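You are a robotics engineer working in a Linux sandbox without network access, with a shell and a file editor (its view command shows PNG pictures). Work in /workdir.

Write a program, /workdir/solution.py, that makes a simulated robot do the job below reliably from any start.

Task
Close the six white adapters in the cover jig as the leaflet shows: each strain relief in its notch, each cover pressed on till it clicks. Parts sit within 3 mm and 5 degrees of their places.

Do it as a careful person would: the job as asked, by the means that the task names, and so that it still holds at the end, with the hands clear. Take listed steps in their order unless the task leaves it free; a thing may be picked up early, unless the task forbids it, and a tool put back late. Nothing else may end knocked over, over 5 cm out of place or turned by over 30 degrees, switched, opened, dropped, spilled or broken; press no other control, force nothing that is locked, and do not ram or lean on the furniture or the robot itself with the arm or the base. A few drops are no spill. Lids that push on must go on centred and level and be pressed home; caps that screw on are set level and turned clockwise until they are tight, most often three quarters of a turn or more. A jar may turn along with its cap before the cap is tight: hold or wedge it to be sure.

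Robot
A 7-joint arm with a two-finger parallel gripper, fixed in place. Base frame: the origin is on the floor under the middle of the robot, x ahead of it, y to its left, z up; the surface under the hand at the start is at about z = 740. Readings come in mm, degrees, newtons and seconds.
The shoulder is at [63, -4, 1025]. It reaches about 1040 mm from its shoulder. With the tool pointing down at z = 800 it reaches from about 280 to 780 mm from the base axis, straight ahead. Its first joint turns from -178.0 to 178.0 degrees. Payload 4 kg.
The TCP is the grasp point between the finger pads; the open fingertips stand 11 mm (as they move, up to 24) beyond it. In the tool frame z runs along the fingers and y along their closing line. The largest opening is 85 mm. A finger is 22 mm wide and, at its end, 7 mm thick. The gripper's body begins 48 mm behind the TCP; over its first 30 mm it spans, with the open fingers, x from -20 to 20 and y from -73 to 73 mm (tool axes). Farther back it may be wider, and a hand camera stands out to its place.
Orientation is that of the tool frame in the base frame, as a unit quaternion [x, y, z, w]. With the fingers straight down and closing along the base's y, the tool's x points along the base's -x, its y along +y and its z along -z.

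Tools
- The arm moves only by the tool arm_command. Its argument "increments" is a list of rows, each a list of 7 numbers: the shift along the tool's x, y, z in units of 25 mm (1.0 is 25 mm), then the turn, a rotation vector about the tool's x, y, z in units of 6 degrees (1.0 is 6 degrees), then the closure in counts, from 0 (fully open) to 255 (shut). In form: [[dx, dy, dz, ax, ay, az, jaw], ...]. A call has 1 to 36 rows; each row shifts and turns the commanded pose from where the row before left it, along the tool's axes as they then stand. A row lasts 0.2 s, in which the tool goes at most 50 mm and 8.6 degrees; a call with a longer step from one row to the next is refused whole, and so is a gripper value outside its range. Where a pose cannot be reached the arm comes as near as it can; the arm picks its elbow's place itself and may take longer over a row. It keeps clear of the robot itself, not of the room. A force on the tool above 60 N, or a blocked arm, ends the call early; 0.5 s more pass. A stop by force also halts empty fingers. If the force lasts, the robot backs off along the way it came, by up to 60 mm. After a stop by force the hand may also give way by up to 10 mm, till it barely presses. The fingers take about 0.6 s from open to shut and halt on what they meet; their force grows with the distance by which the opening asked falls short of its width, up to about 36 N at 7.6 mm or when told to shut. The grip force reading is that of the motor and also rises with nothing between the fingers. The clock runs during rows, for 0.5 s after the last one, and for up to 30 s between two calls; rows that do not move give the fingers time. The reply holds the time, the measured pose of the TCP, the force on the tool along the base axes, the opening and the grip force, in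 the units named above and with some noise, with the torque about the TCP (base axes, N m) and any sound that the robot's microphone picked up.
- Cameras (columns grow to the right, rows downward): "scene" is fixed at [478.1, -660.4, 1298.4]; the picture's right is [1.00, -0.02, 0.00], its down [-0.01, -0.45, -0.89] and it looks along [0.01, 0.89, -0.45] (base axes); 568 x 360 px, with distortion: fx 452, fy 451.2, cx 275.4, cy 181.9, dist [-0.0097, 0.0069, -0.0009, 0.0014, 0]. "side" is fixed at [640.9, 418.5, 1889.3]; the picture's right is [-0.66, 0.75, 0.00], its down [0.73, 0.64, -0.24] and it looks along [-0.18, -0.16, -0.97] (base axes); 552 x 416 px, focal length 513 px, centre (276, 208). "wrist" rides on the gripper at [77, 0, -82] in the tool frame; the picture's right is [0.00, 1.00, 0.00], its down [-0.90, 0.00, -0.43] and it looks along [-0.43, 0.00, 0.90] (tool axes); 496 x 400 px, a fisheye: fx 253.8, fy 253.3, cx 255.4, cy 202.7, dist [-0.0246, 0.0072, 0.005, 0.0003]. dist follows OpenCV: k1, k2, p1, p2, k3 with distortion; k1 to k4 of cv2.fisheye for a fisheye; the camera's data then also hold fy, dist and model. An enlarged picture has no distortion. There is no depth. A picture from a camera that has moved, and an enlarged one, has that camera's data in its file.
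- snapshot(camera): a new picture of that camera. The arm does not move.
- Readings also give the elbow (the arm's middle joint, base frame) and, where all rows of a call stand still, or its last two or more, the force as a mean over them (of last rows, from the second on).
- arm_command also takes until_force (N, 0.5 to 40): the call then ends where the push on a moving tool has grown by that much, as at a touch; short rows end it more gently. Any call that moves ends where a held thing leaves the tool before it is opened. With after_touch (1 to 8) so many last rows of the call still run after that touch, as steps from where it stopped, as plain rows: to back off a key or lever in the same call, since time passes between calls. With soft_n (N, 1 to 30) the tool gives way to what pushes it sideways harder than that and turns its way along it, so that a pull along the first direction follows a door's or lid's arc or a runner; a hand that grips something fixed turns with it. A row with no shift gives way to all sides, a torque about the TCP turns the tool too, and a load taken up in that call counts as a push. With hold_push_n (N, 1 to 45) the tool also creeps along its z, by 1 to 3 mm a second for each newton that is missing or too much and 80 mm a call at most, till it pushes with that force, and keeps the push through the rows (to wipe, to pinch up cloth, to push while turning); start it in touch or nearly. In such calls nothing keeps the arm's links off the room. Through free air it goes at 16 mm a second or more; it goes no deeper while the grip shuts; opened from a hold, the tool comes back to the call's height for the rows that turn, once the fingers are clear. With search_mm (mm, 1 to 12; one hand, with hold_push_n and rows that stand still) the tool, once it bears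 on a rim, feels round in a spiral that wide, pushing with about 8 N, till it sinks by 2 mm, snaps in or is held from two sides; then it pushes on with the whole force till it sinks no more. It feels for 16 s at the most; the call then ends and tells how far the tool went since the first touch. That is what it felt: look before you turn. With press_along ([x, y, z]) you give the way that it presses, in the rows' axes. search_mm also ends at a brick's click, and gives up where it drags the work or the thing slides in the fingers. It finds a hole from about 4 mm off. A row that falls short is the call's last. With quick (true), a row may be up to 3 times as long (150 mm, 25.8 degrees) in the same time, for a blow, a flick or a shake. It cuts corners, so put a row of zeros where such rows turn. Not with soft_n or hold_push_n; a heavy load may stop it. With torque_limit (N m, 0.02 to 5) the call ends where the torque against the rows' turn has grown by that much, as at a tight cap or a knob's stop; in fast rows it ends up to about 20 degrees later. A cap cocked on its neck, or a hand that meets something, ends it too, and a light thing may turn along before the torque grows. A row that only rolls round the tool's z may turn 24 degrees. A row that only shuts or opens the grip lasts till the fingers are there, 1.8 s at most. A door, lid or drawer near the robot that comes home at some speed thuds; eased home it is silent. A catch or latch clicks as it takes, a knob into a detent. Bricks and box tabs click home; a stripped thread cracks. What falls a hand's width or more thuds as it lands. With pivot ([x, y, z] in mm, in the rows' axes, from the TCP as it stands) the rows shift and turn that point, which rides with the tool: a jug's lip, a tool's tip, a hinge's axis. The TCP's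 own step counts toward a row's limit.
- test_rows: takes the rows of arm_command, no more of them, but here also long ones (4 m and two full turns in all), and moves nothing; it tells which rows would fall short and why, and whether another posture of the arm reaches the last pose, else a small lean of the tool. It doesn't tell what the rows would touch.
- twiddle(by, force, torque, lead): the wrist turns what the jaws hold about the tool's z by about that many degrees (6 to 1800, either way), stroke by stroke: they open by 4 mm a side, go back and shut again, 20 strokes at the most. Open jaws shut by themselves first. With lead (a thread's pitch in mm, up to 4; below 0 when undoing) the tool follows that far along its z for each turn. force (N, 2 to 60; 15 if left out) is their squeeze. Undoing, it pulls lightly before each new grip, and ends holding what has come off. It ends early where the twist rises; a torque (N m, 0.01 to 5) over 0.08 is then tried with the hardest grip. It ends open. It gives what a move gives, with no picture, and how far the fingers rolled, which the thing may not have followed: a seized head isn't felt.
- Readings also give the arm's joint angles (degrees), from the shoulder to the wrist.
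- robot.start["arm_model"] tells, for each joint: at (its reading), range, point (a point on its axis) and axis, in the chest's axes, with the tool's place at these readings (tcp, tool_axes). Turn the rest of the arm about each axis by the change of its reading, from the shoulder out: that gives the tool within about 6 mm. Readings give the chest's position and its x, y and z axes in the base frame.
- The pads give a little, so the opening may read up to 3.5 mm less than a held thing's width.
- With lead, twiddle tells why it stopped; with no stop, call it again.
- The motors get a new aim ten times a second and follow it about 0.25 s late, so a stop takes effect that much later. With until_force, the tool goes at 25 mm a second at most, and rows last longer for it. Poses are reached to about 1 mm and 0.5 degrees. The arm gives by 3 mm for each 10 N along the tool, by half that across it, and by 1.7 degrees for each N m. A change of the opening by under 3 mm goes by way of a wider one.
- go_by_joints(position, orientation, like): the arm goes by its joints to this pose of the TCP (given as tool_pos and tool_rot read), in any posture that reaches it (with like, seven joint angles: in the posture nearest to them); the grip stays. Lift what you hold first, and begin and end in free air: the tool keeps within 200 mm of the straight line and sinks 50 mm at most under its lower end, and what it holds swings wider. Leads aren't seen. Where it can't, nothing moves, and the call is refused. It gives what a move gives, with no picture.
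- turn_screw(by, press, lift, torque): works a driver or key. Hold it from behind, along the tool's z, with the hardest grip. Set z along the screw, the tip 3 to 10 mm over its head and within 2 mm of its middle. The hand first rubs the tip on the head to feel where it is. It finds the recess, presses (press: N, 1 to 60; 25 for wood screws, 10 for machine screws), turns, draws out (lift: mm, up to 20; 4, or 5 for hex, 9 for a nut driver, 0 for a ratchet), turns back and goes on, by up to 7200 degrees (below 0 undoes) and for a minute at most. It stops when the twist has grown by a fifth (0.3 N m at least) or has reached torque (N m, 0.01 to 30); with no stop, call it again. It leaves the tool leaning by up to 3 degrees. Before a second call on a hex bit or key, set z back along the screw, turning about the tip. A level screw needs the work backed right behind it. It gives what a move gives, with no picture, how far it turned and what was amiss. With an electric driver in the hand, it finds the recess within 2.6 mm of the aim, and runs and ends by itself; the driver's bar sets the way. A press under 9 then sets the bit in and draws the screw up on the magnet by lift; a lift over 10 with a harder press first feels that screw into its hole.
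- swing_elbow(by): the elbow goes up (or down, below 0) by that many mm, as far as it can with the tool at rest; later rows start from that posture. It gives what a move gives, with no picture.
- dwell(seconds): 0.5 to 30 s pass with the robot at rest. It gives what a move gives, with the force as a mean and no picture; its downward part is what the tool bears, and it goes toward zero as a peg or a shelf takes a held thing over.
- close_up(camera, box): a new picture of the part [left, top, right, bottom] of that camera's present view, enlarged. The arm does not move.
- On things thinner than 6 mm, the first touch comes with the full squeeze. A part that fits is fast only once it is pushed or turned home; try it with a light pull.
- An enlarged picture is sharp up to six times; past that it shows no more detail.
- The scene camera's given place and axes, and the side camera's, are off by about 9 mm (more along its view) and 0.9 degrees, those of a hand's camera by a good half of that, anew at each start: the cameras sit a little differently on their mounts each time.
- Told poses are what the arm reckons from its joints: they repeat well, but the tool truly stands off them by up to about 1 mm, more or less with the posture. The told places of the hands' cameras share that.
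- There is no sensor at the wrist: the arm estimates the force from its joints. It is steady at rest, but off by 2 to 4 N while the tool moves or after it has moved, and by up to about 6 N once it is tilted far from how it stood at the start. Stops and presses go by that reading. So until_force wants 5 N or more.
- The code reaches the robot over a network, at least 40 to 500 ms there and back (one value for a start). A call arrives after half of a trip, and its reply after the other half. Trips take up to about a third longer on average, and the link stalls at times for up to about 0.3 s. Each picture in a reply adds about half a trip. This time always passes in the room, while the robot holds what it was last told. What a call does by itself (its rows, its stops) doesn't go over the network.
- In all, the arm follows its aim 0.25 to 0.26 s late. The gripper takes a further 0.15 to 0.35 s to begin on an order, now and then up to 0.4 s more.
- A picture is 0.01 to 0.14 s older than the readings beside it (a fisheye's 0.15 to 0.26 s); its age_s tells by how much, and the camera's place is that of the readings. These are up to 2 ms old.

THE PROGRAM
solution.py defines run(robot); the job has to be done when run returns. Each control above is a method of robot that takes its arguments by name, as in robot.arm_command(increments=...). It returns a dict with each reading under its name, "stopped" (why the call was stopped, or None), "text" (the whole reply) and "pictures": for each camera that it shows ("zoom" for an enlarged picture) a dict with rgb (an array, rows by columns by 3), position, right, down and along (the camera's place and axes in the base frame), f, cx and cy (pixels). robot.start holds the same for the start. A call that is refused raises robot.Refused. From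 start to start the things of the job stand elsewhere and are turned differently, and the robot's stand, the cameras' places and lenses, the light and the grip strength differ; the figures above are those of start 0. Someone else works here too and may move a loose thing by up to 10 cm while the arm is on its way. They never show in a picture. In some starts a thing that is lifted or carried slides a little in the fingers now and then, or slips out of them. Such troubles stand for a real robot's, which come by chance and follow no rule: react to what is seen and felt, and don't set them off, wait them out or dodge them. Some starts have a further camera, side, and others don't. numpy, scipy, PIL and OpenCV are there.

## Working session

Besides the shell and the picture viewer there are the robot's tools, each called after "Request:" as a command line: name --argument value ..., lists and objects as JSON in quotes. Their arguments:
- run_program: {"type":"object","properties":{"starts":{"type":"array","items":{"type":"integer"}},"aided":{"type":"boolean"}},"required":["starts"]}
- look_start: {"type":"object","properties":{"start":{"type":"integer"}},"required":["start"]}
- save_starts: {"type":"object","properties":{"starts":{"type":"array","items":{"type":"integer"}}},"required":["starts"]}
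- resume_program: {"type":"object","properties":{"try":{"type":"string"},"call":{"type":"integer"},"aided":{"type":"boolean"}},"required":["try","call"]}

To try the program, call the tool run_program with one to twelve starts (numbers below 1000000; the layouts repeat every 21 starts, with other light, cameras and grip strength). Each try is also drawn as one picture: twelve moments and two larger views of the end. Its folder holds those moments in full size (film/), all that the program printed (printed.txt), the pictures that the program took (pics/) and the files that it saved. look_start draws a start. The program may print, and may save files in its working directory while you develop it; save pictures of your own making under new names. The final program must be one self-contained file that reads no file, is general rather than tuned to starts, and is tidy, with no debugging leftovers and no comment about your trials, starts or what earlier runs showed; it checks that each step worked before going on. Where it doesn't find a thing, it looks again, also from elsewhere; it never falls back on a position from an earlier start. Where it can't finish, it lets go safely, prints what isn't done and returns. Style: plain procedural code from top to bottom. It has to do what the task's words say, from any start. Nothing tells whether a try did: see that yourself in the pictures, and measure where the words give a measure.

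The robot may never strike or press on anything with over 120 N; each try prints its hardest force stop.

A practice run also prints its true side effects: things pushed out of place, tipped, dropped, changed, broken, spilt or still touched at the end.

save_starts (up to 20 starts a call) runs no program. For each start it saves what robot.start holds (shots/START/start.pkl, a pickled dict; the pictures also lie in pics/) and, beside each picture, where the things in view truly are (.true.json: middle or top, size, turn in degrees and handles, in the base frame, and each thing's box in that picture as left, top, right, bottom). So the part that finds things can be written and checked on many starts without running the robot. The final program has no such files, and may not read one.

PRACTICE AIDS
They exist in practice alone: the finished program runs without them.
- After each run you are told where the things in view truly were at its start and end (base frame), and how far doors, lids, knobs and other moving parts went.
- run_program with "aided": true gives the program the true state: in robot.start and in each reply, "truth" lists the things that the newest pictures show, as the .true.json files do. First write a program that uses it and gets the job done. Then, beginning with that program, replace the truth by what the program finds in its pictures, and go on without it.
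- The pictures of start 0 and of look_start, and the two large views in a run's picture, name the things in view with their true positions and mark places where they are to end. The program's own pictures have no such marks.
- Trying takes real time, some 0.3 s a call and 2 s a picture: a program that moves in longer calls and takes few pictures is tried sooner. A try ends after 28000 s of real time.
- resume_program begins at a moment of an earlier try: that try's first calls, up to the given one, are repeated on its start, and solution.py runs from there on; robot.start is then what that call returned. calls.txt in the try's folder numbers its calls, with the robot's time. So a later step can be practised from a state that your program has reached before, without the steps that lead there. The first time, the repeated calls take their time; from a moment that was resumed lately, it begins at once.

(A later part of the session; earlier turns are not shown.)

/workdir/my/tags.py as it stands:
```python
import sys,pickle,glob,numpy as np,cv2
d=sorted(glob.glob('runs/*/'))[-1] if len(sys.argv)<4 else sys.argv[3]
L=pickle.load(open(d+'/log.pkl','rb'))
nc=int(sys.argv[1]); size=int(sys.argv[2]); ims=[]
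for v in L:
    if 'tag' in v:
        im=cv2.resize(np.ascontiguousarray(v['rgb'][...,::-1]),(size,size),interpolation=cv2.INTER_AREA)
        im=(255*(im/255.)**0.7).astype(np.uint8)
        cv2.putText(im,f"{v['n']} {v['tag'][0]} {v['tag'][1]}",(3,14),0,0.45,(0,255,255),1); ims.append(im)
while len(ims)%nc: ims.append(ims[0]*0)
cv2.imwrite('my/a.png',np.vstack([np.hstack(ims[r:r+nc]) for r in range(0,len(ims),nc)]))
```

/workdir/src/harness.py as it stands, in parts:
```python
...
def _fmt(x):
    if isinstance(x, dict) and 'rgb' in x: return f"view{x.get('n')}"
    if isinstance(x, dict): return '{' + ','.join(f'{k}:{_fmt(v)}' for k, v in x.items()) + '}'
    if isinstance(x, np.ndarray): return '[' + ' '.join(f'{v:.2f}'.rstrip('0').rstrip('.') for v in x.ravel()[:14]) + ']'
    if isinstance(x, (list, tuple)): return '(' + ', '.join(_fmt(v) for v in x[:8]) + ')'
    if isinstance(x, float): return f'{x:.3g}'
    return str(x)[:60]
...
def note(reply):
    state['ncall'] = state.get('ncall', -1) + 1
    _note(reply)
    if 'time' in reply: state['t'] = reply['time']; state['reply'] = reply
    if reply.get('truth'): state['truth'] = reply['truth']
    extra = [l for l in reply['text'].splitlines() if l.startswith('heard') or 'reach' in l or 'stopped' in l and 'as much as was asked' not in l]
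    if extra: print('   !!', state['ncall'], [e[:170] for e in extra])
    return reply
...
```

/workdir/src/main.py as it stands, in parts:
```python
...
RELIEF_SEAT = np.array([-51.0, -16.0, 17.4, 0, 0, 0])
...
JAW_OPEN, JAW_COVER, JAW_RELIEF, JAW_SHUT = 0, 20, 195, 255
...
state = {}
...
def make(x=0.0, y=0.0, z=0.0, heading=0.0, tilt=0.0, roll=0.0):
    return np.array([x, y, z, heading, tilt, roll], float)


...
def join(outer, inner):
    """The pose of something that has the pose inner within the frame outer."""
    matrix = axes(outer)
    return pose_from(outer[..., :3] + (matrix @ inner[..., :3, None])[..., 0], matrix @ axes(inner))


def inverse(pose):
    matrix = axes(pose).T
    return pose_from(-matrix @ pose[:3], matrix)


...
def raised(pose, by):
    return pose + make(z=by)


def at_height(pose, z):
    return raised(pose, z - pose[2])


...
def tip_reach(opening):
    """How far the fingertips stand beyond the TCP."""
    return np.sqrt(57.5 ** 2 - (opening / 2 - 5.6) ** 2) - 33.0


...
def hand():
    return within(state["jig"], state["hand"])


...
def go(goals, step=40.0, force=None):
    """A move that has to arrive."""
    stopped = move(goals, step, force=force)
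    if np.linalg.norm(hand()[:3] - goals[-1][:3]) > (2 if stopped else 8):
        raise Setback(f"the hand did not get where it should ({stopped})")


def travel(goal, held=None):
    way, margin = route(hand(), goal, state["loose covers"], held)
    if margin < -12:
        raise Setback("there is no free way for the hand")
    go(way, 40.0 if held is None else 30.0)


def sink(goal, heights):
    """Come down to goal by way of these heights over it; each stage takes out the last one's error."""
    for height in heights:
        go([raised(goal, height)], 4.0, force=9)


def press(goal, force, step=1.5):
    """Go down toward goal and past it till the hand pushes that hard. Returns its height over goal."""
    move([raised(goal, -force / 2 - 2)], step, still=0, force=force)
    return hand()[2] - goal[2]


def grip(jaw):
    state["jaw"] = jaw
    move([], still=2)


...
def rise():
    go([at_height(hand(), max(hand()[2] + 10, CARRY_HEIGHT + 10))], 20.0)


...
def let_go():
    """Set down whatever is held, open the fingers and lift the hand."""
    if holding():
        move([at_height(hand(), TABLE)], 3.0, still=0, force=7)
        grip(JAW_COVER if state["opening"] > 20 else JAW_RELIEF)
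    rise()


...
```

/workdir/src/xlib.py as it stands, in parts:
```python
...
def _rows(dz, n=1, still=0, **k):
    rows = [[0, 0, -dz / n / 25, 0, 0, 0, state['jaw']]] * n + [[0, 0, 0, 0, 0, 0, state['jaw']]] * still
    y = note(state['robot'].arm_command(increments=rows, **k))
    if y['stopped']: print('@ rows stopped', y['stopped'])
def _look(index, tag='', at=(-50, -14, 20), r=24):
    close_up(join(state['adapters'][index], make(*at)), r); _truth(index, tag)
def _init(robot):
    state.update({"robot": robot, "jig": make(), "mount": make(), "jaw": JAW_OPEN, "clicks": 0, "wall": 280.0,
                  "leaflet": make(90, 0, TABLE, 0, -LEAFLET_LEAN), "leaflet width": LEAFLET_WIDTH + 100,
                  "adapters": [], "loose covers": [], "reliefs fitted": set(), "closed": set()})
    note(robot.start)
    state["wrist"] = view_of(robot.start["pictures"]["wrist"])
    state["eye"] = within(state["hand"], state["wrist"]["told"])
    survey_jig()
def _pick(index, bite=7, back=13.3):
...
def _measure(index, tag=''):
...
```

View /workdir/my/a.png

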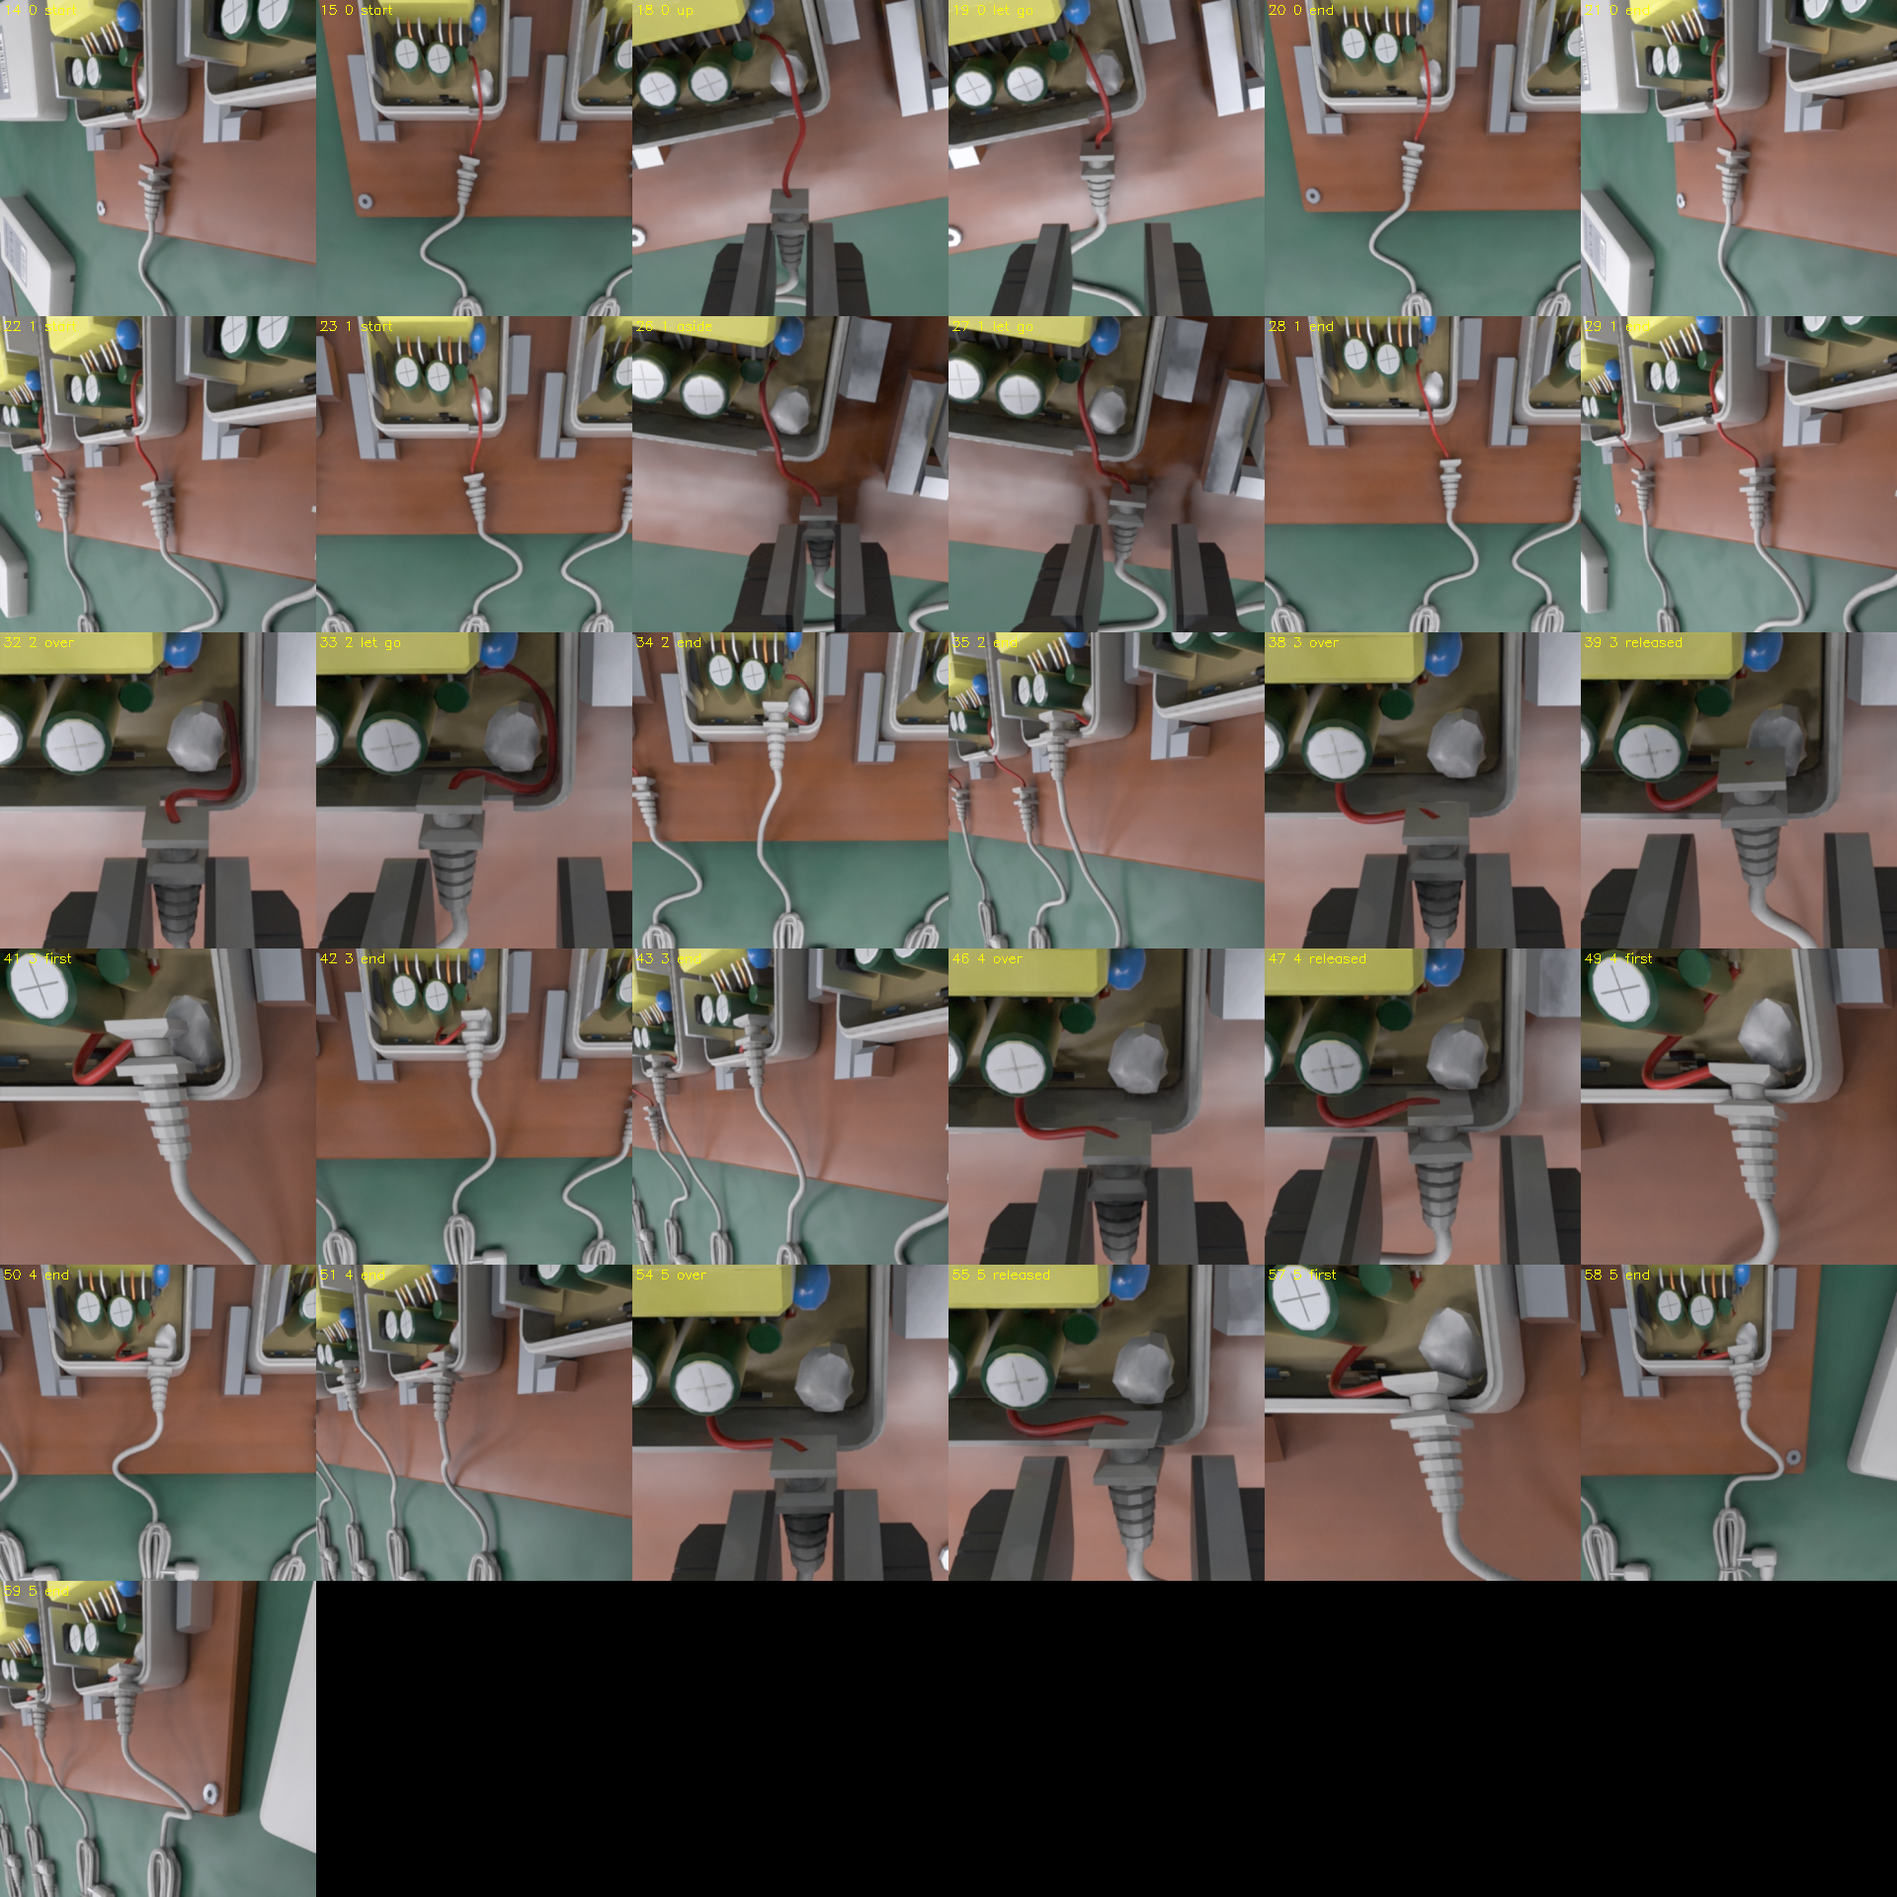

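```bash
cd /workdir; cat > src/x4.py <<'EOF'
def _poke(index, x, z, tag):
    seat = join(state['adapters'][index], RELIEF_SEAT)
    goal = join(seat, make(x, 0, z + tip_reach(0)))
    state['jaw'] = JAW_SHUT
    travel(raised(goal, 24)); go([raised(goal, 6)], 4.0); go([goal], 1.5); _rows(0, 1, 2); _look(index, tag + ' at', (-60, -16, 17)); go([raised(goal, 10)], 2.0); rise()
    _measure(index, tag)
def _run(robot):
    _init(robot)
    for index in range(6):
        try:
            adapter, held = _pick(index)
            seat = join(adapter, RELIEF_SEAT)
            at = lambda *p: join(join(seat, make(*p)), inverse(held))
            path = [(0, 0, 22), (3, 14, 22), (3, 14, 13), (3, 0, 12), (0, 0, 10)]
            go([at_height(hand(), at(*path[0])[2])] + [at(*p) for p in path], 6.0); _look(index, 'over', (-48, -14, 24))
            goal = at(0, 0, 0)
            sink(goal, (8,)); h = press(goal, 7, 0.7)
            print('@ press', h, state['reply']['contact_force'], _fmt(hand() - goal)); _look(index, 'pressed')
            kind = index // 2
            if kind == 0: _rows(0.7, 1, 2)
            if kind == 1: _rows(2.5, 2, 2)
            if kind == 2:
                _rows(1.5, 1, 2); go([at(0, 0, 1.2, 0, 7)], 1.0); go([at(0, 0, 1.2, 0, 2)], 1.0)
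            print('@ before release', state['reply']['contact_force'], _fmt(hand() - goal)); _look(index, 'held')
            grip(JAW_RELIEF); _look(index, 'released')
            rise()
            _measure(index, f'kind {kind}')
            _poke(index, -25.5, 1.0, 'tail')
            _poke(index, -39, -9, 'cable')
        except Setback as e:
            print('@ Setback', e); let_go()
EOF
cat src/main.py src/harness.py src/xlib.py src/x4.py > solution.py
```

```text
(no output)
```

Request:
run_program --starts '[1]' --aided true

```text
start 1: the program ran to its end; ended at 495 s after 296 calls; force stops 0; side effects: none; picture: runs/024_start1/film.png
truly, at the start (base frame, mm): open white adapter middle [260.0, 535.0, 764.0], turned -45.0 degrees; open white adapter middle [320.0, 474.0, 764.0], turned -45.0 degrees; open white adapter middle [381.0, 414.0, 764.0], turned -45.0 degrees; open white adapter middle [442.0, 353.0, 764.0], turned -45.0 degrees; open white adapter middle [503.0, 292.0, 764.0], turned -45.0 degrees; open white adapter middle [564.0, 231.0, 764.0], turned -45.0 degrees; white strain relief middle [212.0, 472.0, 753.0], turned -57.0 degrees; white strain relief middle [276.0, 407.0, 753.0], turned -35.0 degrees; white strain relief middle [334.0, 350.0, 753.0], turned -53.0 degrees; white strain relief middle [399.0, 285.0, 753.0], turned -31.0 degrees; white strain relief middle [455.0, 228.0, 753.0], turned -55.0 degrees; white strain relief middle [520.0, 164.0, 753.0], turned -36.0 degrees; white adapter cover middle [52.0, 554.0, 749.0], turned 23.0 degrees; white adapter cover middle [151.0, 629.0, 749.0], turned 41.0 degrees; white adapter cover middle [266.0, 717.0, 749.0], turned -177.0 degrees; white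 adapter cover middle [608.0, 117.0, 749.0], turned -55.0 degrees
truly, at the end (base frame, mm): open white adapter middle [259.0, 535.0, 764.0], turned -46.0 degrees; open white adapter middle [320.0, 474.0, 764.0], turned -45.0 degrees; open white adapter middle [381.0, 413.0, 764.0], turned -45.0 degrees; open white adapter middle [442.0, 352.0, 764.0], turned -45.0 degrees; open white adapter middle [503.0, 291.0, 764.0], turned -45.0 degrees; open white adapter middle [563.0, 231.0, 764.0], turned -45.0 degrees; white strain relief middle [227.0, 487.0, 770.0], turned -51.0 degrees; white strain relief middle [291.0, 422.0, 765.0], turned -44.0 degrees; white strain relief middle [351.0, 361.0, 764.0], turned -45.0 degrees; white strain relief middle [412.0, 300.0, 764.0], turned -46.0 degrees; white strain relief middle [474.0, 239.0, 765.0], turned -45.0 degrees; white strain relief middle [534.0, 178.0, 765.0], turned -45.0 degrees; white adapter cover middle [52.0, 554.0, 749.0], turned 23.0 degrees; white adapter cover middle [151.0, 629.0, 749.0], turned 41.0 degrees; white adapter cover middle [266.0, 717.0, 749.0], turned -177.0 degrees; white adapter cover middle [608.0, 117.0, 749.0], turned -55.0 degrees
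```

```bash
cd /workdir; python3 my/tags.py 9 200; grep '@' runs/024_start1/printed.txt | cut -c1-170
```

```text
@ 0 picked [-20.9 3.86 -12.55 -11.5 -0 0] held [12.65 0 -21.75 0 0 -0]
@ 0 over view 16 [-58.7 -15.8  27.2] yaw 0 tilt 1 z [770.0, 780.0]
@ press 4.866156832450969 [0.5, 1.4, 1.6] [-0.03 0.14 4.87 0.28 0.26 0.02]
@ 0 pressed view 17 [-58.7 -15.8  22.2] yaw 0 tilt 0 z [765.0, 775.0]
@ before release [0.5, 1.5, 0.9] [-0.03 0.14 5.07 0.28 0.26 0.02]
@ 0 held view 18 [-58.7 -15.8  22.2] yaw 0 tilt 0 z [765.0, 775.0]
@ 0 released view 19 [-58.  -10.8  23.2] yaw -3 tilt 9 z [764.0, 777.0]
@ 0 kind 0 G [ 1.2  4.   6.3 -3.3 -9.2 13. ] :: view 21 [-58.  -10.8  23.2] yaw -3 tilt 9 z [764.0, 777.0]
@ 0 tail at view 22 [-59.4  -9.4  19.2] yaw -4 tilt 31 z [757.0, 777.0]
@ 0 tail G [-0.3  3.8  6.4 -9.1  8.8 18.9] :: view 24 [-58.  -10.8  22.2] yaw -6 tilt 17 z [762.0, 777.0]
@ 0 cable at view 25 [-58.  -10.8  22.2] yaw -6 tilt 17 z [762.0, 777.0]
@ 0 cable G [-0.1  3.8  6.8 -9.   8.9 19.5] :: view 27 [-58.  -10.8  22.2] yaw -6 tilt 17 z [762.0, 777.0]
@ 1 picked [-20.97 0.55 -12.55 10 -0 0] held [13.74 -0 -22.17 -0 0 0]
@ 1 over view 30 [-58.4 -16.   27.2] yaw 0 tilt 0 z [770.0, 780.0]
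@ press 0.2619105350743638 [0.3, 1.2, 1.5] [-0.17 0.31 0.26 -0.2 0.06 -0.15]
@ 1 pressed view 31 [-58.4 -16.   17.2] yaw 0 tilt 0 z [761.0, 770.0]
@ before release [0.6, 1.4, 1.0] [0.11 0.31 0.26 -0.2 0.06 -0.15]
@ 1 held view 32 [-58.4 -16.   17.2] yaw 0 tilt 0 z [761.0, 770.0]
@ 1 released view 33 [-58.4 -16.   18.2] yaw 4 tilt 5 z [760.0, 772.0]
@ 1 kind 0 G [ 0.4  0.1  2.   3.7 -3.4  0.3] :: view 35 [-58.4 -16.   18.2] yaw 4 tilt 5 z [760.0, 772.0]
@ 1 tail at view 36 [-58.4 -16.   17.2] yaw 1 tilt 11 z [758.0, 771.0]
@ 1 tail G [ 0.4 -0.1  1.7  3.2 -1.  -5.8] :: view 38 [-58.4 -16.   18.2] yaw 3 tilt 7 z [760.0, 771.0]
@ 1 cable at view 39 [-58.4 -16.   16.2] yaw -1 tilt 18 z [756.0, 772.0]
@ 1 cable G [-0.1 -0.2  1.6  2.8  9.3 -7. ] :: view 41 [-58.4 -16.   17.2] yaw 1 tilt 13 z [757.0, 772.0]
@ 2 picked [-20.71 2.76 -12.55 -7.5 -0 0] held [13.44 0 -22.52 0 0 0]
@ 2 over view 44 [-58.2 -15.   27.2] yaw -1 tilt 1 z [770.0, 780.0]
@ press 0.31163293399205827 [-0.3, -0.8, 1.8] [-0.21 0.32 0.31 0.15 -0.04 -0.11]
@ 2 pressed view 45 [-58.9 -15.7  17.2] yaw -1 tilt 1 z [760.0, 770.0]
@ before release [0.1, -0.3, -0.5] [0.07 0.04 2.81 0.15 -0.04 -0.11]
@ 2 held view 46 [-58.9 -15.7  20.2] yaw -1 tilt 1 z [763.0, 773.0]
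@ 2 released view 47 [-57.5 -15.7  20.2] yaw -5 tilt 5 z [762.0, 774.0]
@ 2 kind 1 G [ 0.7 -0.9  3.3 -5.3 -4.6  2.2] :: view 49 [-57.5 -15.7  20.2] yaw -5 tilt 5 z [762.0, 774.0]
@ 2 tail at view 50 [-58.9 -15.7  17.2] yaw -1 tilt 18 z [757.0, 774.0]
@ 2 tail G [ 0.5 -0.8  3.5 -4.7  0.9  4.8] :: view 52 [-58.9 -15.7  20.2] yaw -5 tilt 4 z [762.0, 773.0]
@ 2 cable at view 53 [-58.9 -15.7  16.2] yaw 0 tilt 17 z [756.0, 772.0]
@ 2 cable G [-0.7 -0.4  2.  -1.9 15.1  9.2] :: view 55 [-58.9 -15.7  16.2] yaw 0 tilt 17 z [756.0, 772.0]
@ 3 picked [-20.67 -0.27 -12.55 14 -0 0] held [13.1 0 -22.65 0 -0 -0]
@ 3 over view 58 [-58.9 -15.8  27.4] yaw 0 tilt 0 z [770.0, 780.0]
@ press 0.20033560926291472 [-0.5, -0.7, 1.1] [-0.68 0.37 0.2 0.05 -0.04 -0.11]
@ 3 pressed view 59 [-58.9 -15.8  17.4] yaw 0 tilt 0 z [761.0, 770.0]
@ before release [0.2, -0.3, -1.3] [-0.33 0.44 2.4 0.05 -0.04 -0.11]
@ 3 held view 60 [-58.9 -15.8  19.4] yaw 0 tilt 0 z [763.0, 772.0]
@ 3 released view 61 [-58.9 -15.8  20.4] yaw 4 tilt 5 z [762.0, 773.0]
@ 3 kind 1 G [ 0.3  0.1  3.1  4.3 -5.7  0.8] :: view 63 [-58.9 -15.8  20.4] yaw 4 tilt 5 z [762.0, 773.0]
@ 3 tail at view 64 [-58.9 -15.8  17.4] yaw 3 tilt 9 z [759.0, 771.0]
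@ 3 tail G [ 0.3 -0.1  1.7  3.8 -4.8 -4.8] :: view 66 [-58.9 -15.8  18.4] yaw 4 tilt 7 z [760.0, 772.0]
@ 3 cable at view 67 [-58.9 -15.8  16.4] yaw -1 tilt 18 z [756.0, 772.0]
@ 3 cable G [-1.  -0.2  2.3  0.7 16.1 -5.4] :: view 69 [-58.9 -15.8  16.4] yaw -1 tilt 17 z [756.0, 772.0]
@ 4 picked [-20.94 3.38 -12.55 -9.5 -0 0] held [13.83 0 -22.13 0 0 -0]
@ 4 over view 72 [-58.3 -15.1  27.3] yaw 0 tilt 1 z [770.0, 780.0]
@ press 0.3929639177035966 [1.1, 0.2, 2.2] [0.12 0.13 0.39 -0.09 -0.17 0.19]
@ 4 pressed view 73 [-58.3 -15.1  17.3] yaw 0 tilt 0 z [761.0, 770.0]
@ before release [0.8, -0.3, -0.2] [-1.43 -0.01 0.49 0.06 2.42 -0.13]
@ 4 held view 74 [-59.1 -15.9  18.3] yaw 0 tilt 3 z [761.0, 771.0]
@ 4 released view 75 [-58.3 -15.1  18.3] yaw -4 tilt 7 z [760.0, 773.0]
@ 4 kind 2 G [-0.  -0.9  1.8 -3.2 -5.4  5.4] :: view 77 [-58.3 -15.1  18.3] yaw -4 tilt 7 z [760.0, 773.0]
@ 4 tail at view 78 [-59.1 -15.9  17.3] yaw -2 tilt 12 z [758.0, 772.0]
@ 4 tail G [ 0.2 -0.8  1.3 -2.3 -3.6 13.2] :: view 80 [-59.1 -15.9  18.3] yaw -3 tilt 10 z [760.0, 772.0]
@ 4 cable at view 81 [-59.1 -15.9  16.3] yaw 2 tilt 19 z [756.0, 772.0]
@ 4 cable G [ 0.3 -1.   1.  -0.   1.5 15.1] :: view 83 [-58.3 -16.6  17.3] yaw 0 tilt 11 z [759.0, 771.0]
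@ 5 picked [-20.63 0.42 -12.55 9 -0 0] held [13.88 0 -22.43 -0 -0 0]
@ 5 over view 86 [-58.2 -15.6  28.3] yaw 0 tilt 0 z [771.0, 781.0]
@ press 0.15000000000004832 [-0.3, 0.7, 1.1] [0.26 -0.13 0.15 -0.3 -0.06 0.15]
@ 5 pressed view 87 [-58.2 -15.6  17.3] yaw 0 tilt 0 z [761.0, 770.0]
@ before release [0.5, 0.1, -0.6] [-0.8 -0.06 0.85 0.06 1.75 0.02]
@ 5 held view 88 [-58.2 -15.6  18.3] yaw 0 tilt 2 z [761.0, 771.0]
@ 5 released view 89 [-58.2 -15.6  19.3] yaw 3 tilt 4 z [761.0, 772.0]
@ 5 kind 2 G [ 0.3 -0.6  2.4  2.8 -3.6 -0.8] :: view 91 [-58.2 -15.6  19.3] yaw 3 tilt 4 z [761.0, 772.0]
@ 5 tail at view 92 [-58.9 -16.3  16.3] yaw 0 tilt 14 z [757.0, 772.0]
@ 5 tail G [ 0.5 -0.5  1.1  1.7 -0.3 -8.2] :: view 94 [-58.2 -15.6  18.3] yaw 2 tilt 9 z [760.0, 771.0]
@ 5 cable at view 95 [-58.9 -16.3  16.3] yaw -3 tilt 20 z [755.0, 772.0]
@ 5 cable G [-0.2 -0.6  2.   1.7  9.5 -8.7] :: view 97 [-58.9 -16.3  17.3] yaw 0 tilt 14 z [757.0, 772.0]
```

View /workdir/my/a.png

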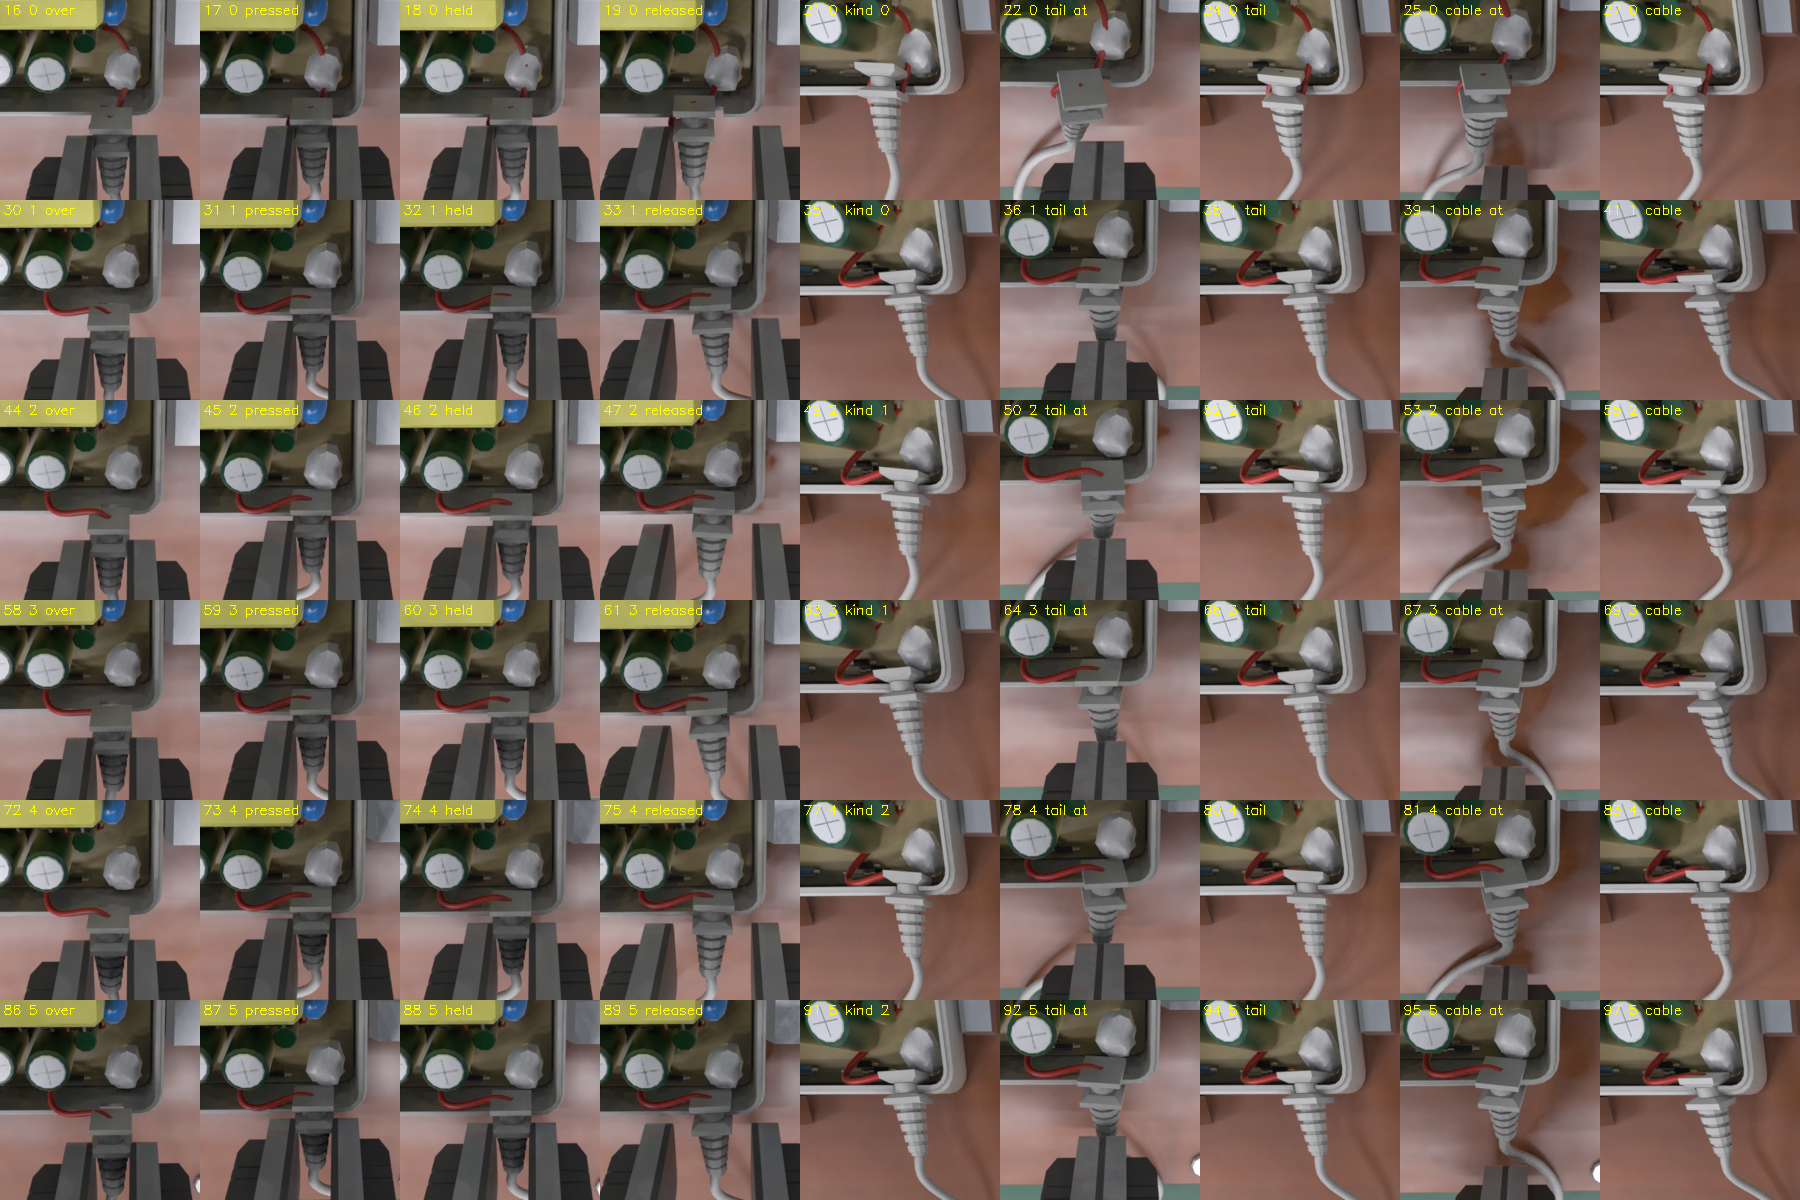

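```bash
cd /workdir; cat > src/x5.py <<'EOF'
def _run(robot):
    _init(robot)
    for index in range(6):
        try:
            adapter, held = _pick(index)
            seat = join(adapter, RELIEF_SEAT)
            at = lambda *p: join(join(seat, make(*p)), inverse(held))
            goal = at(0, 0, 0)
            if index < 4:
                y = (0, 0, -8, -8)[index]
                go([at(-20, y, 0)], 4.0); _look(index, 'a', (-48, -14, 20), 30)
                go([at(-7, y * 0.3, 0.5)], 2.0); _look(index, 'b', (-48, -14, 20))
                go([at(-7, 0, 8.2, 0, 12), at(0, 0, 8.2, 0, 12)], 2.0); _look(index, 'c', (-48, -14, 24))
                go([at(0, 0, 3.5, 0, 6), at(0, 0, 2, 0, 0)], 1.0, force=9)
                h = press(goal, 7, 0.7)
            else:
                path = [(0, 0, 22), (3, 14, 22), (3, 14, 13), (3, 0, 12), (0, 0, 10)]
                go([at_height(hand(), at(*path[0])[2])] + [at(*p) for p in path], 6.0); _look(index, 'over', (-48, -14, 24))
                sink(goal, (8,)); h = press(goal, 7, 0.7); _look(index, 'pressed')
                if index == 4: note(robot.dwell(seconds=25))
                else:
                    go([at(0, 0, 2, 0, 0), at(0, 0, 2, 0, 10), at(0, 0, 2, 0, 20)], 1.0); print('@', state['reply']['contact_force'])
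                _look(index, 'set')
                if index == 5: go([at(0, 0, 2, 0, 10), at(0, 0, 1.5, 0, 0)], 1.0); h = press(goal, 7, 0.7)
            print('@ press', round(h, 1), state['reply']['contact_force'], _fmt(hand() - goal)); _look(index, 'pressed')
            grip(JAW_RELIEF); _look(index, 'released')
            rise()
            _measure(index, 'first')
        except Setback as e:
            print('@ Setback', e); let_go()
EOF
cat src/main.py src/harness.py src/xlib.py src/x5.py > solution.py
```

```text
(no output)
```

Request:
run_program --starts '[1]' --aided true

```text
start 1: the program ran to its end; ended at 306 s after 172 calls; force stops 0; side effects: none; picture: runs/025_start1/film.png
truly, at the start (base frame, mm): open white adapter middle [260.0, 535.0, 764.0], turned -45.0 degrees; open white adapter middle [320.0, 474.0, 764.0], turned -45.0 degrees; open white adapter middle [381.0, 414.0, 764.0], turned -45.0 degrees; open white adapter middle [442.0, 353.0, 764.0], turned -45.0 degrees; open white adapter middle [503.0, 292.0, 764.0], turned -45.0 degrees; open white adapter middle [564.0, 231.0, 764.0], turned -45.0 degrees; white strain relief middle [212.0, 472.0, 753.0], turned -57.0 degrees; white strain relief middle [276.0, 407.0, 753.0], turned -35.0 degrees; white strain relief middle [334.0, 350.0, 753.0], turned -53.0 degrees; white strain relief middle [399.0, 285.0, 753.0], turned -31.0 degrees; white strain relief middle [455.0, 228.0, 753.0], turned -55.0 degrees; white strain relief middle [520.0, 164.0, 753.0], turned -36.0 degrees; white adapter cover middle [52.0, 554.0, 749.0], turned 23.0 degrees; white adapter cover middle [151.0, 629.0, 749.0], turned 41.0 degrees; white adapter cover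 middle [266.0, 717.0, 749.0], turned -177.0 degrees; white adapter cover middle [608.0, 117.0, 749.0], turned -55.0 degrees
truly, at the end (base frame, mm): open white adapter middle [260.0, 535.0, 764.0], turned -45.0 degrees; open white adapter middle [320.0, 474.0, 764.0], turned -45.0 degrees; open white adapter middle [381.0, 414.0, 764.0], turned -45.0 degrees; open white adapter middle [442.0, 352.0, 764.0], turned -45.0 degrees; open white adapter middle [503.0, 293.0, 764.0], turned -45.0 degrees; open white adapter middle [564.0, 230.0, 764.0], turned -45.0 degrees; white strain relief middle [230.0, 483.0, 765.0], turned -45.0 degrees; white strain relief middle [290.0, 422.0, 765.0], turned -45.0 degrees; white strain relief middle [352.0, 361.0, 765.0], turned -45.0 degrees; white strain relief middle [412.0, 300.0, 765.0], turned -45.0 degrees; white strain relief middle [477.0, 242.0, 768.0], turned -40.0 degrees; white strain relief middle [541.0, 177.0, 770.0], turned -54.0 degrees; white adapter cover middle [52.0, 554.0, 749.0], turned 23.0 degrees; white adapter cover middle [151.0, 629.0, 749.0], turned 41.0 degrees; white adapter cover middle [266.0, 717.0, 749.0], turned -177.0 degrees; white adapter cover middle [608.0, 117.0, 749.0], turned -55.0 degrees
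```

```bash
cd /workdir; python3 my/tags.py 6 230; grep '@' runs/025_start1/printed.txt | grep -E 'press|first|Setb|set' | cut -c1-150
```

```text
@ press 0.2 [-0.3, 0.5, 1.3] [0.58 -0.08 0.15 -0.02 -0.17 0.19]
@ 0 pressed view 19 [-58.6 -15.9  18.3] yaw 0 tilt 0 z [761.0, 770.0]
@ 0 first G [ 0.1 -0.4  0.9  0.6  4.3 -0.7] :: view 22 [-58.6 -15.9  17.3] yaw 0 tilt 5 z [759.0, 771.0]
@ press 0.1 [0.0, 0.5, 2.0] [-0.03 -0.05 0.1 -0.02 -0.21 0.09]
@ 1 pressed view 28 [-58.5 -16.2  17.3] yaw 0 tilt 0 z [761.0, 770.0]
@ 1 first G [-0.3 -0.3  1.8  0.1  5.1  1.8] :: view 31 [-59.2 -15.5  17.3] yaw 0 tilt 5 z [759.0, 771.0]
@ press -0.1 [0.1, -0.1, 1.9] [0.89 0.17 -0.12 0.1 -0.17 0.19]
@ 2 pressed view 37 [-57.7 -15.3  17.4] yaw 0 tilt 0 z [761.0, 770.0]
@ 2 first G [ 0.5 -0.   1.7  0.6  6.2 -0.8] :: view 40 [-58.4 -16.   17.4] yaw 0 tilt 6 z [759.0, 771.0]
@ press 0.5 [-0.1, 0.7, 1.3] [-0.32 -0.32 0.54 0.25 0.04 0.11]
@ 3 pressed view 46 [-59.  -15.7  17.2] yaw 0 tilt 2 z [760.0, 770.0]
@ 3 first G [-0.6 -0.6  1.5 -0.6  6.4  2.3] :: view 49 [-59.  -15.7  17.2] yaw 0 tilt 6 z [759.0, 771.0]
@ 4 pressed view 53 [-58.6 -16.3  19.4] yaw 0 tilt 0 z [762.0, 771.0]
@ 4 set view 54 [-58.6 -16.3  18.4] yaw 0 tilt 1 z [761.0, 771.0]
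@ press 1.4 [-1.0, 0.3, -0.7] [0.16 -0.31 1.09 0.13 -0 -0]
@ 4 pressed view 55 [-58.6 -16.3  18.4] yaw 0 tilt 1 z [761.0, 771.0]
@ 4 first G [ 0.7 -1.1  5.2  7.7  8.4  0.3] :: view 58 [-53.7 -17.   20.4] yaw 5 tilt 5 z [762.0, 774.0]
@ 5 pressed view 62 [-57.5 -16.4  22.3] yaw 0 tilt 0 z [765.0, 774.0]
@ 5 set view 63 [-59.  -15.   17.3] yaw 0 tilt 20 z [757.0, 774.0]
@ press 0.7 [0.8, 0.2, 0.2] [0.08 -0.09 0.74 -0.25 -0.04 -0.11]
@ 5 pressed view 64 [-57.5 -16.4  18.3] yaw 0 tilt 0 z [761.0, 771.0]
@ 5 first G [  1.2  -7.4   5.7  -9.    6.9 -11.2] :: view 67 [-54.7 -22.   22.3] yaw -9 tilt 12 z [763.0, 777.0]
```

View /workdir/my/a.png

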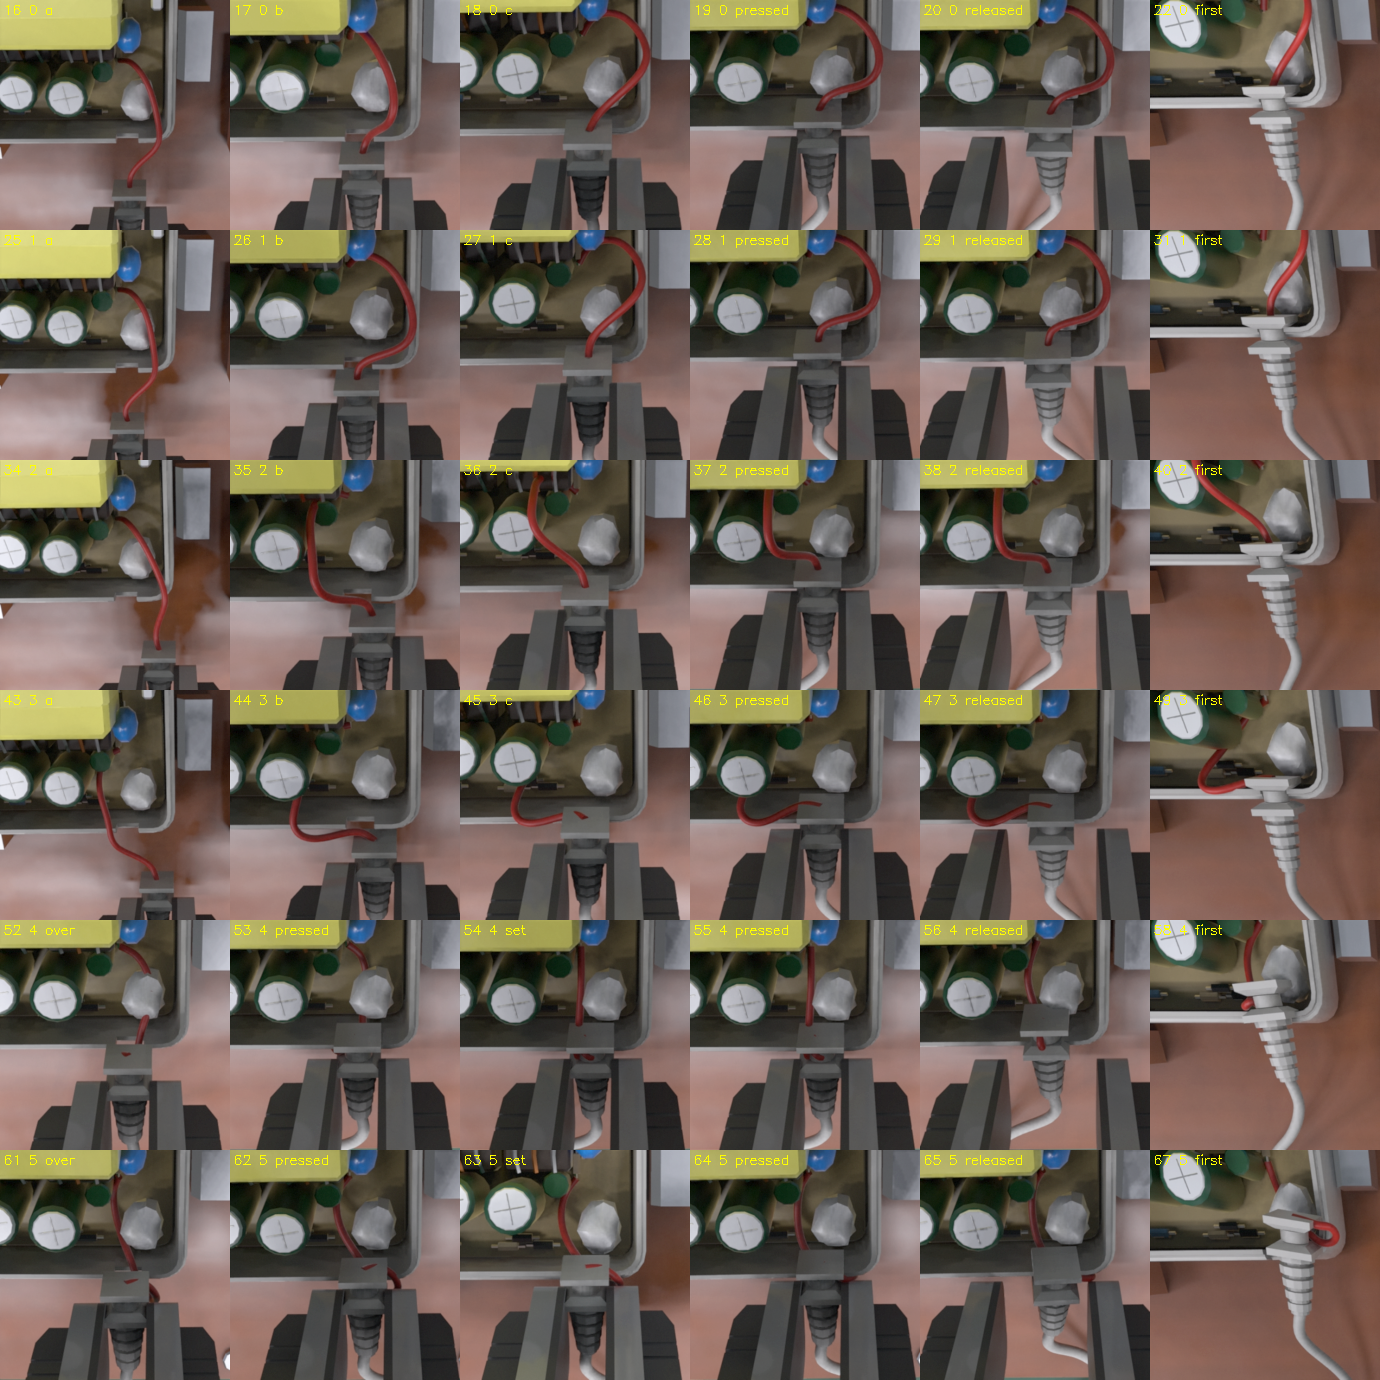

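```bash
cd /workdir; cut -c1-220 runs/022_start3/printed.txt | head -40; cat my/views.py; python3 my/views.py runs/022_start3 my/a.png 6 300 $(seq 0 11)
```

```text
transformer_row  -> [588.31 220.33 526.38 284.06 464.96 348.84 402.08 414.4 339.18 479.19 276.39 543.86]
transformer_row  -> [604.41 187.38 538.5 250.5 477.2 311.62 413.79 373.05 349.41 434.9 287.87 496.62]
transformer_row  -> [578.07 201.09 517.82 261.36 457.82 321.36 396.62 382.66 336.57 441.66 276.12 503.86]
transformer_row  -> [596.6 194.6 534.41 255.41 472.71 316.5 411.16 377.84 349.66 439.34 286.38 502.15]
fit_adapter  -> ([-1.43 42.59 7.11 -0.1 0 0], [0 0 0 0 -0.01 -0], 0.00211)
fit_adapter  -> ([-1.44 25.84 10.17 -4.81 0 0], [0.01 0.04 0.09 7.69 -1.5 0.56], 1.18)
fit_adapter  -> ([2.14 46.35 15.74 -6.03 0 0], [-22.2 2.66 -5.65 7.25 -2.09 1.59], 1.31)
fit_adapter  -> ([-8.72 39.03 14.9 -4.49 0 0], [-18.85 12.02 -1.39 6.11 -3.68 1.4], 1.21)
fit_adapter  -> ([-7.84 37.8 10.73 0.58 0 0], [-24.9 12.39 7.04 2.58 -7.39 2.1], 1.46)
jig [450.43 352.49 748 45.25 -0 0] leaflet [90 0 -8 0 -20 0] wall 280.0 mount [-24.9 12.39 7.04 2.58 -7.39 2.1] real 45 cpu 2 pics 14
                                                                                                                                                                                                                            
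Traceback (most recent call last):
  File "solution.py", line 1072, in run
    try: _run(robot)
         ~~~~^^^^^^^
  File "solution.py", line 1169, in _run
    _init(robot)
    ~~~~~^^^^^^^
  File "solution.py", line 1103, in _init
    survey_jig()
    ~~~~~~~~~~^^
  File "solution.py", line 572, in survey_jig
    height = calibrate_camera()
  File "solution.py", line 1043, in g
    r = f(*a, **k)
  File "solution.py", line 551, in calibrate_camera
    raise Setback("the hand camera could not be calibrated")
<run_path>.Setback: the hand camera could not be calibrated
import sys,pickle,numpy as np,cv2
L=pickle.load(open(sys.argv[1]+'/log.pkl','rb'))
out=sys.argv[2]; nc=int(sys.argv[3]); size=int(sys.argv[4])
ims=[]
for i in map(int,sys.argv[5:]):
    im=cv2.resize(np.ascontiguousarray(L[i]['rgb'][...,::-1]),(size,size),interpolation=cv2.INTER_AREA)
    cv2.putText(im,str(i),(5,20),0,0.7,(0,255,255),2); ims.append(im)
while len(ims)%nc: ims.append(ims[0]*0)
cv2.imwrite(out,np.vstack([np.hstack(ims[r:r+nc]) for r in range(0,len(ims),nc)]))
```

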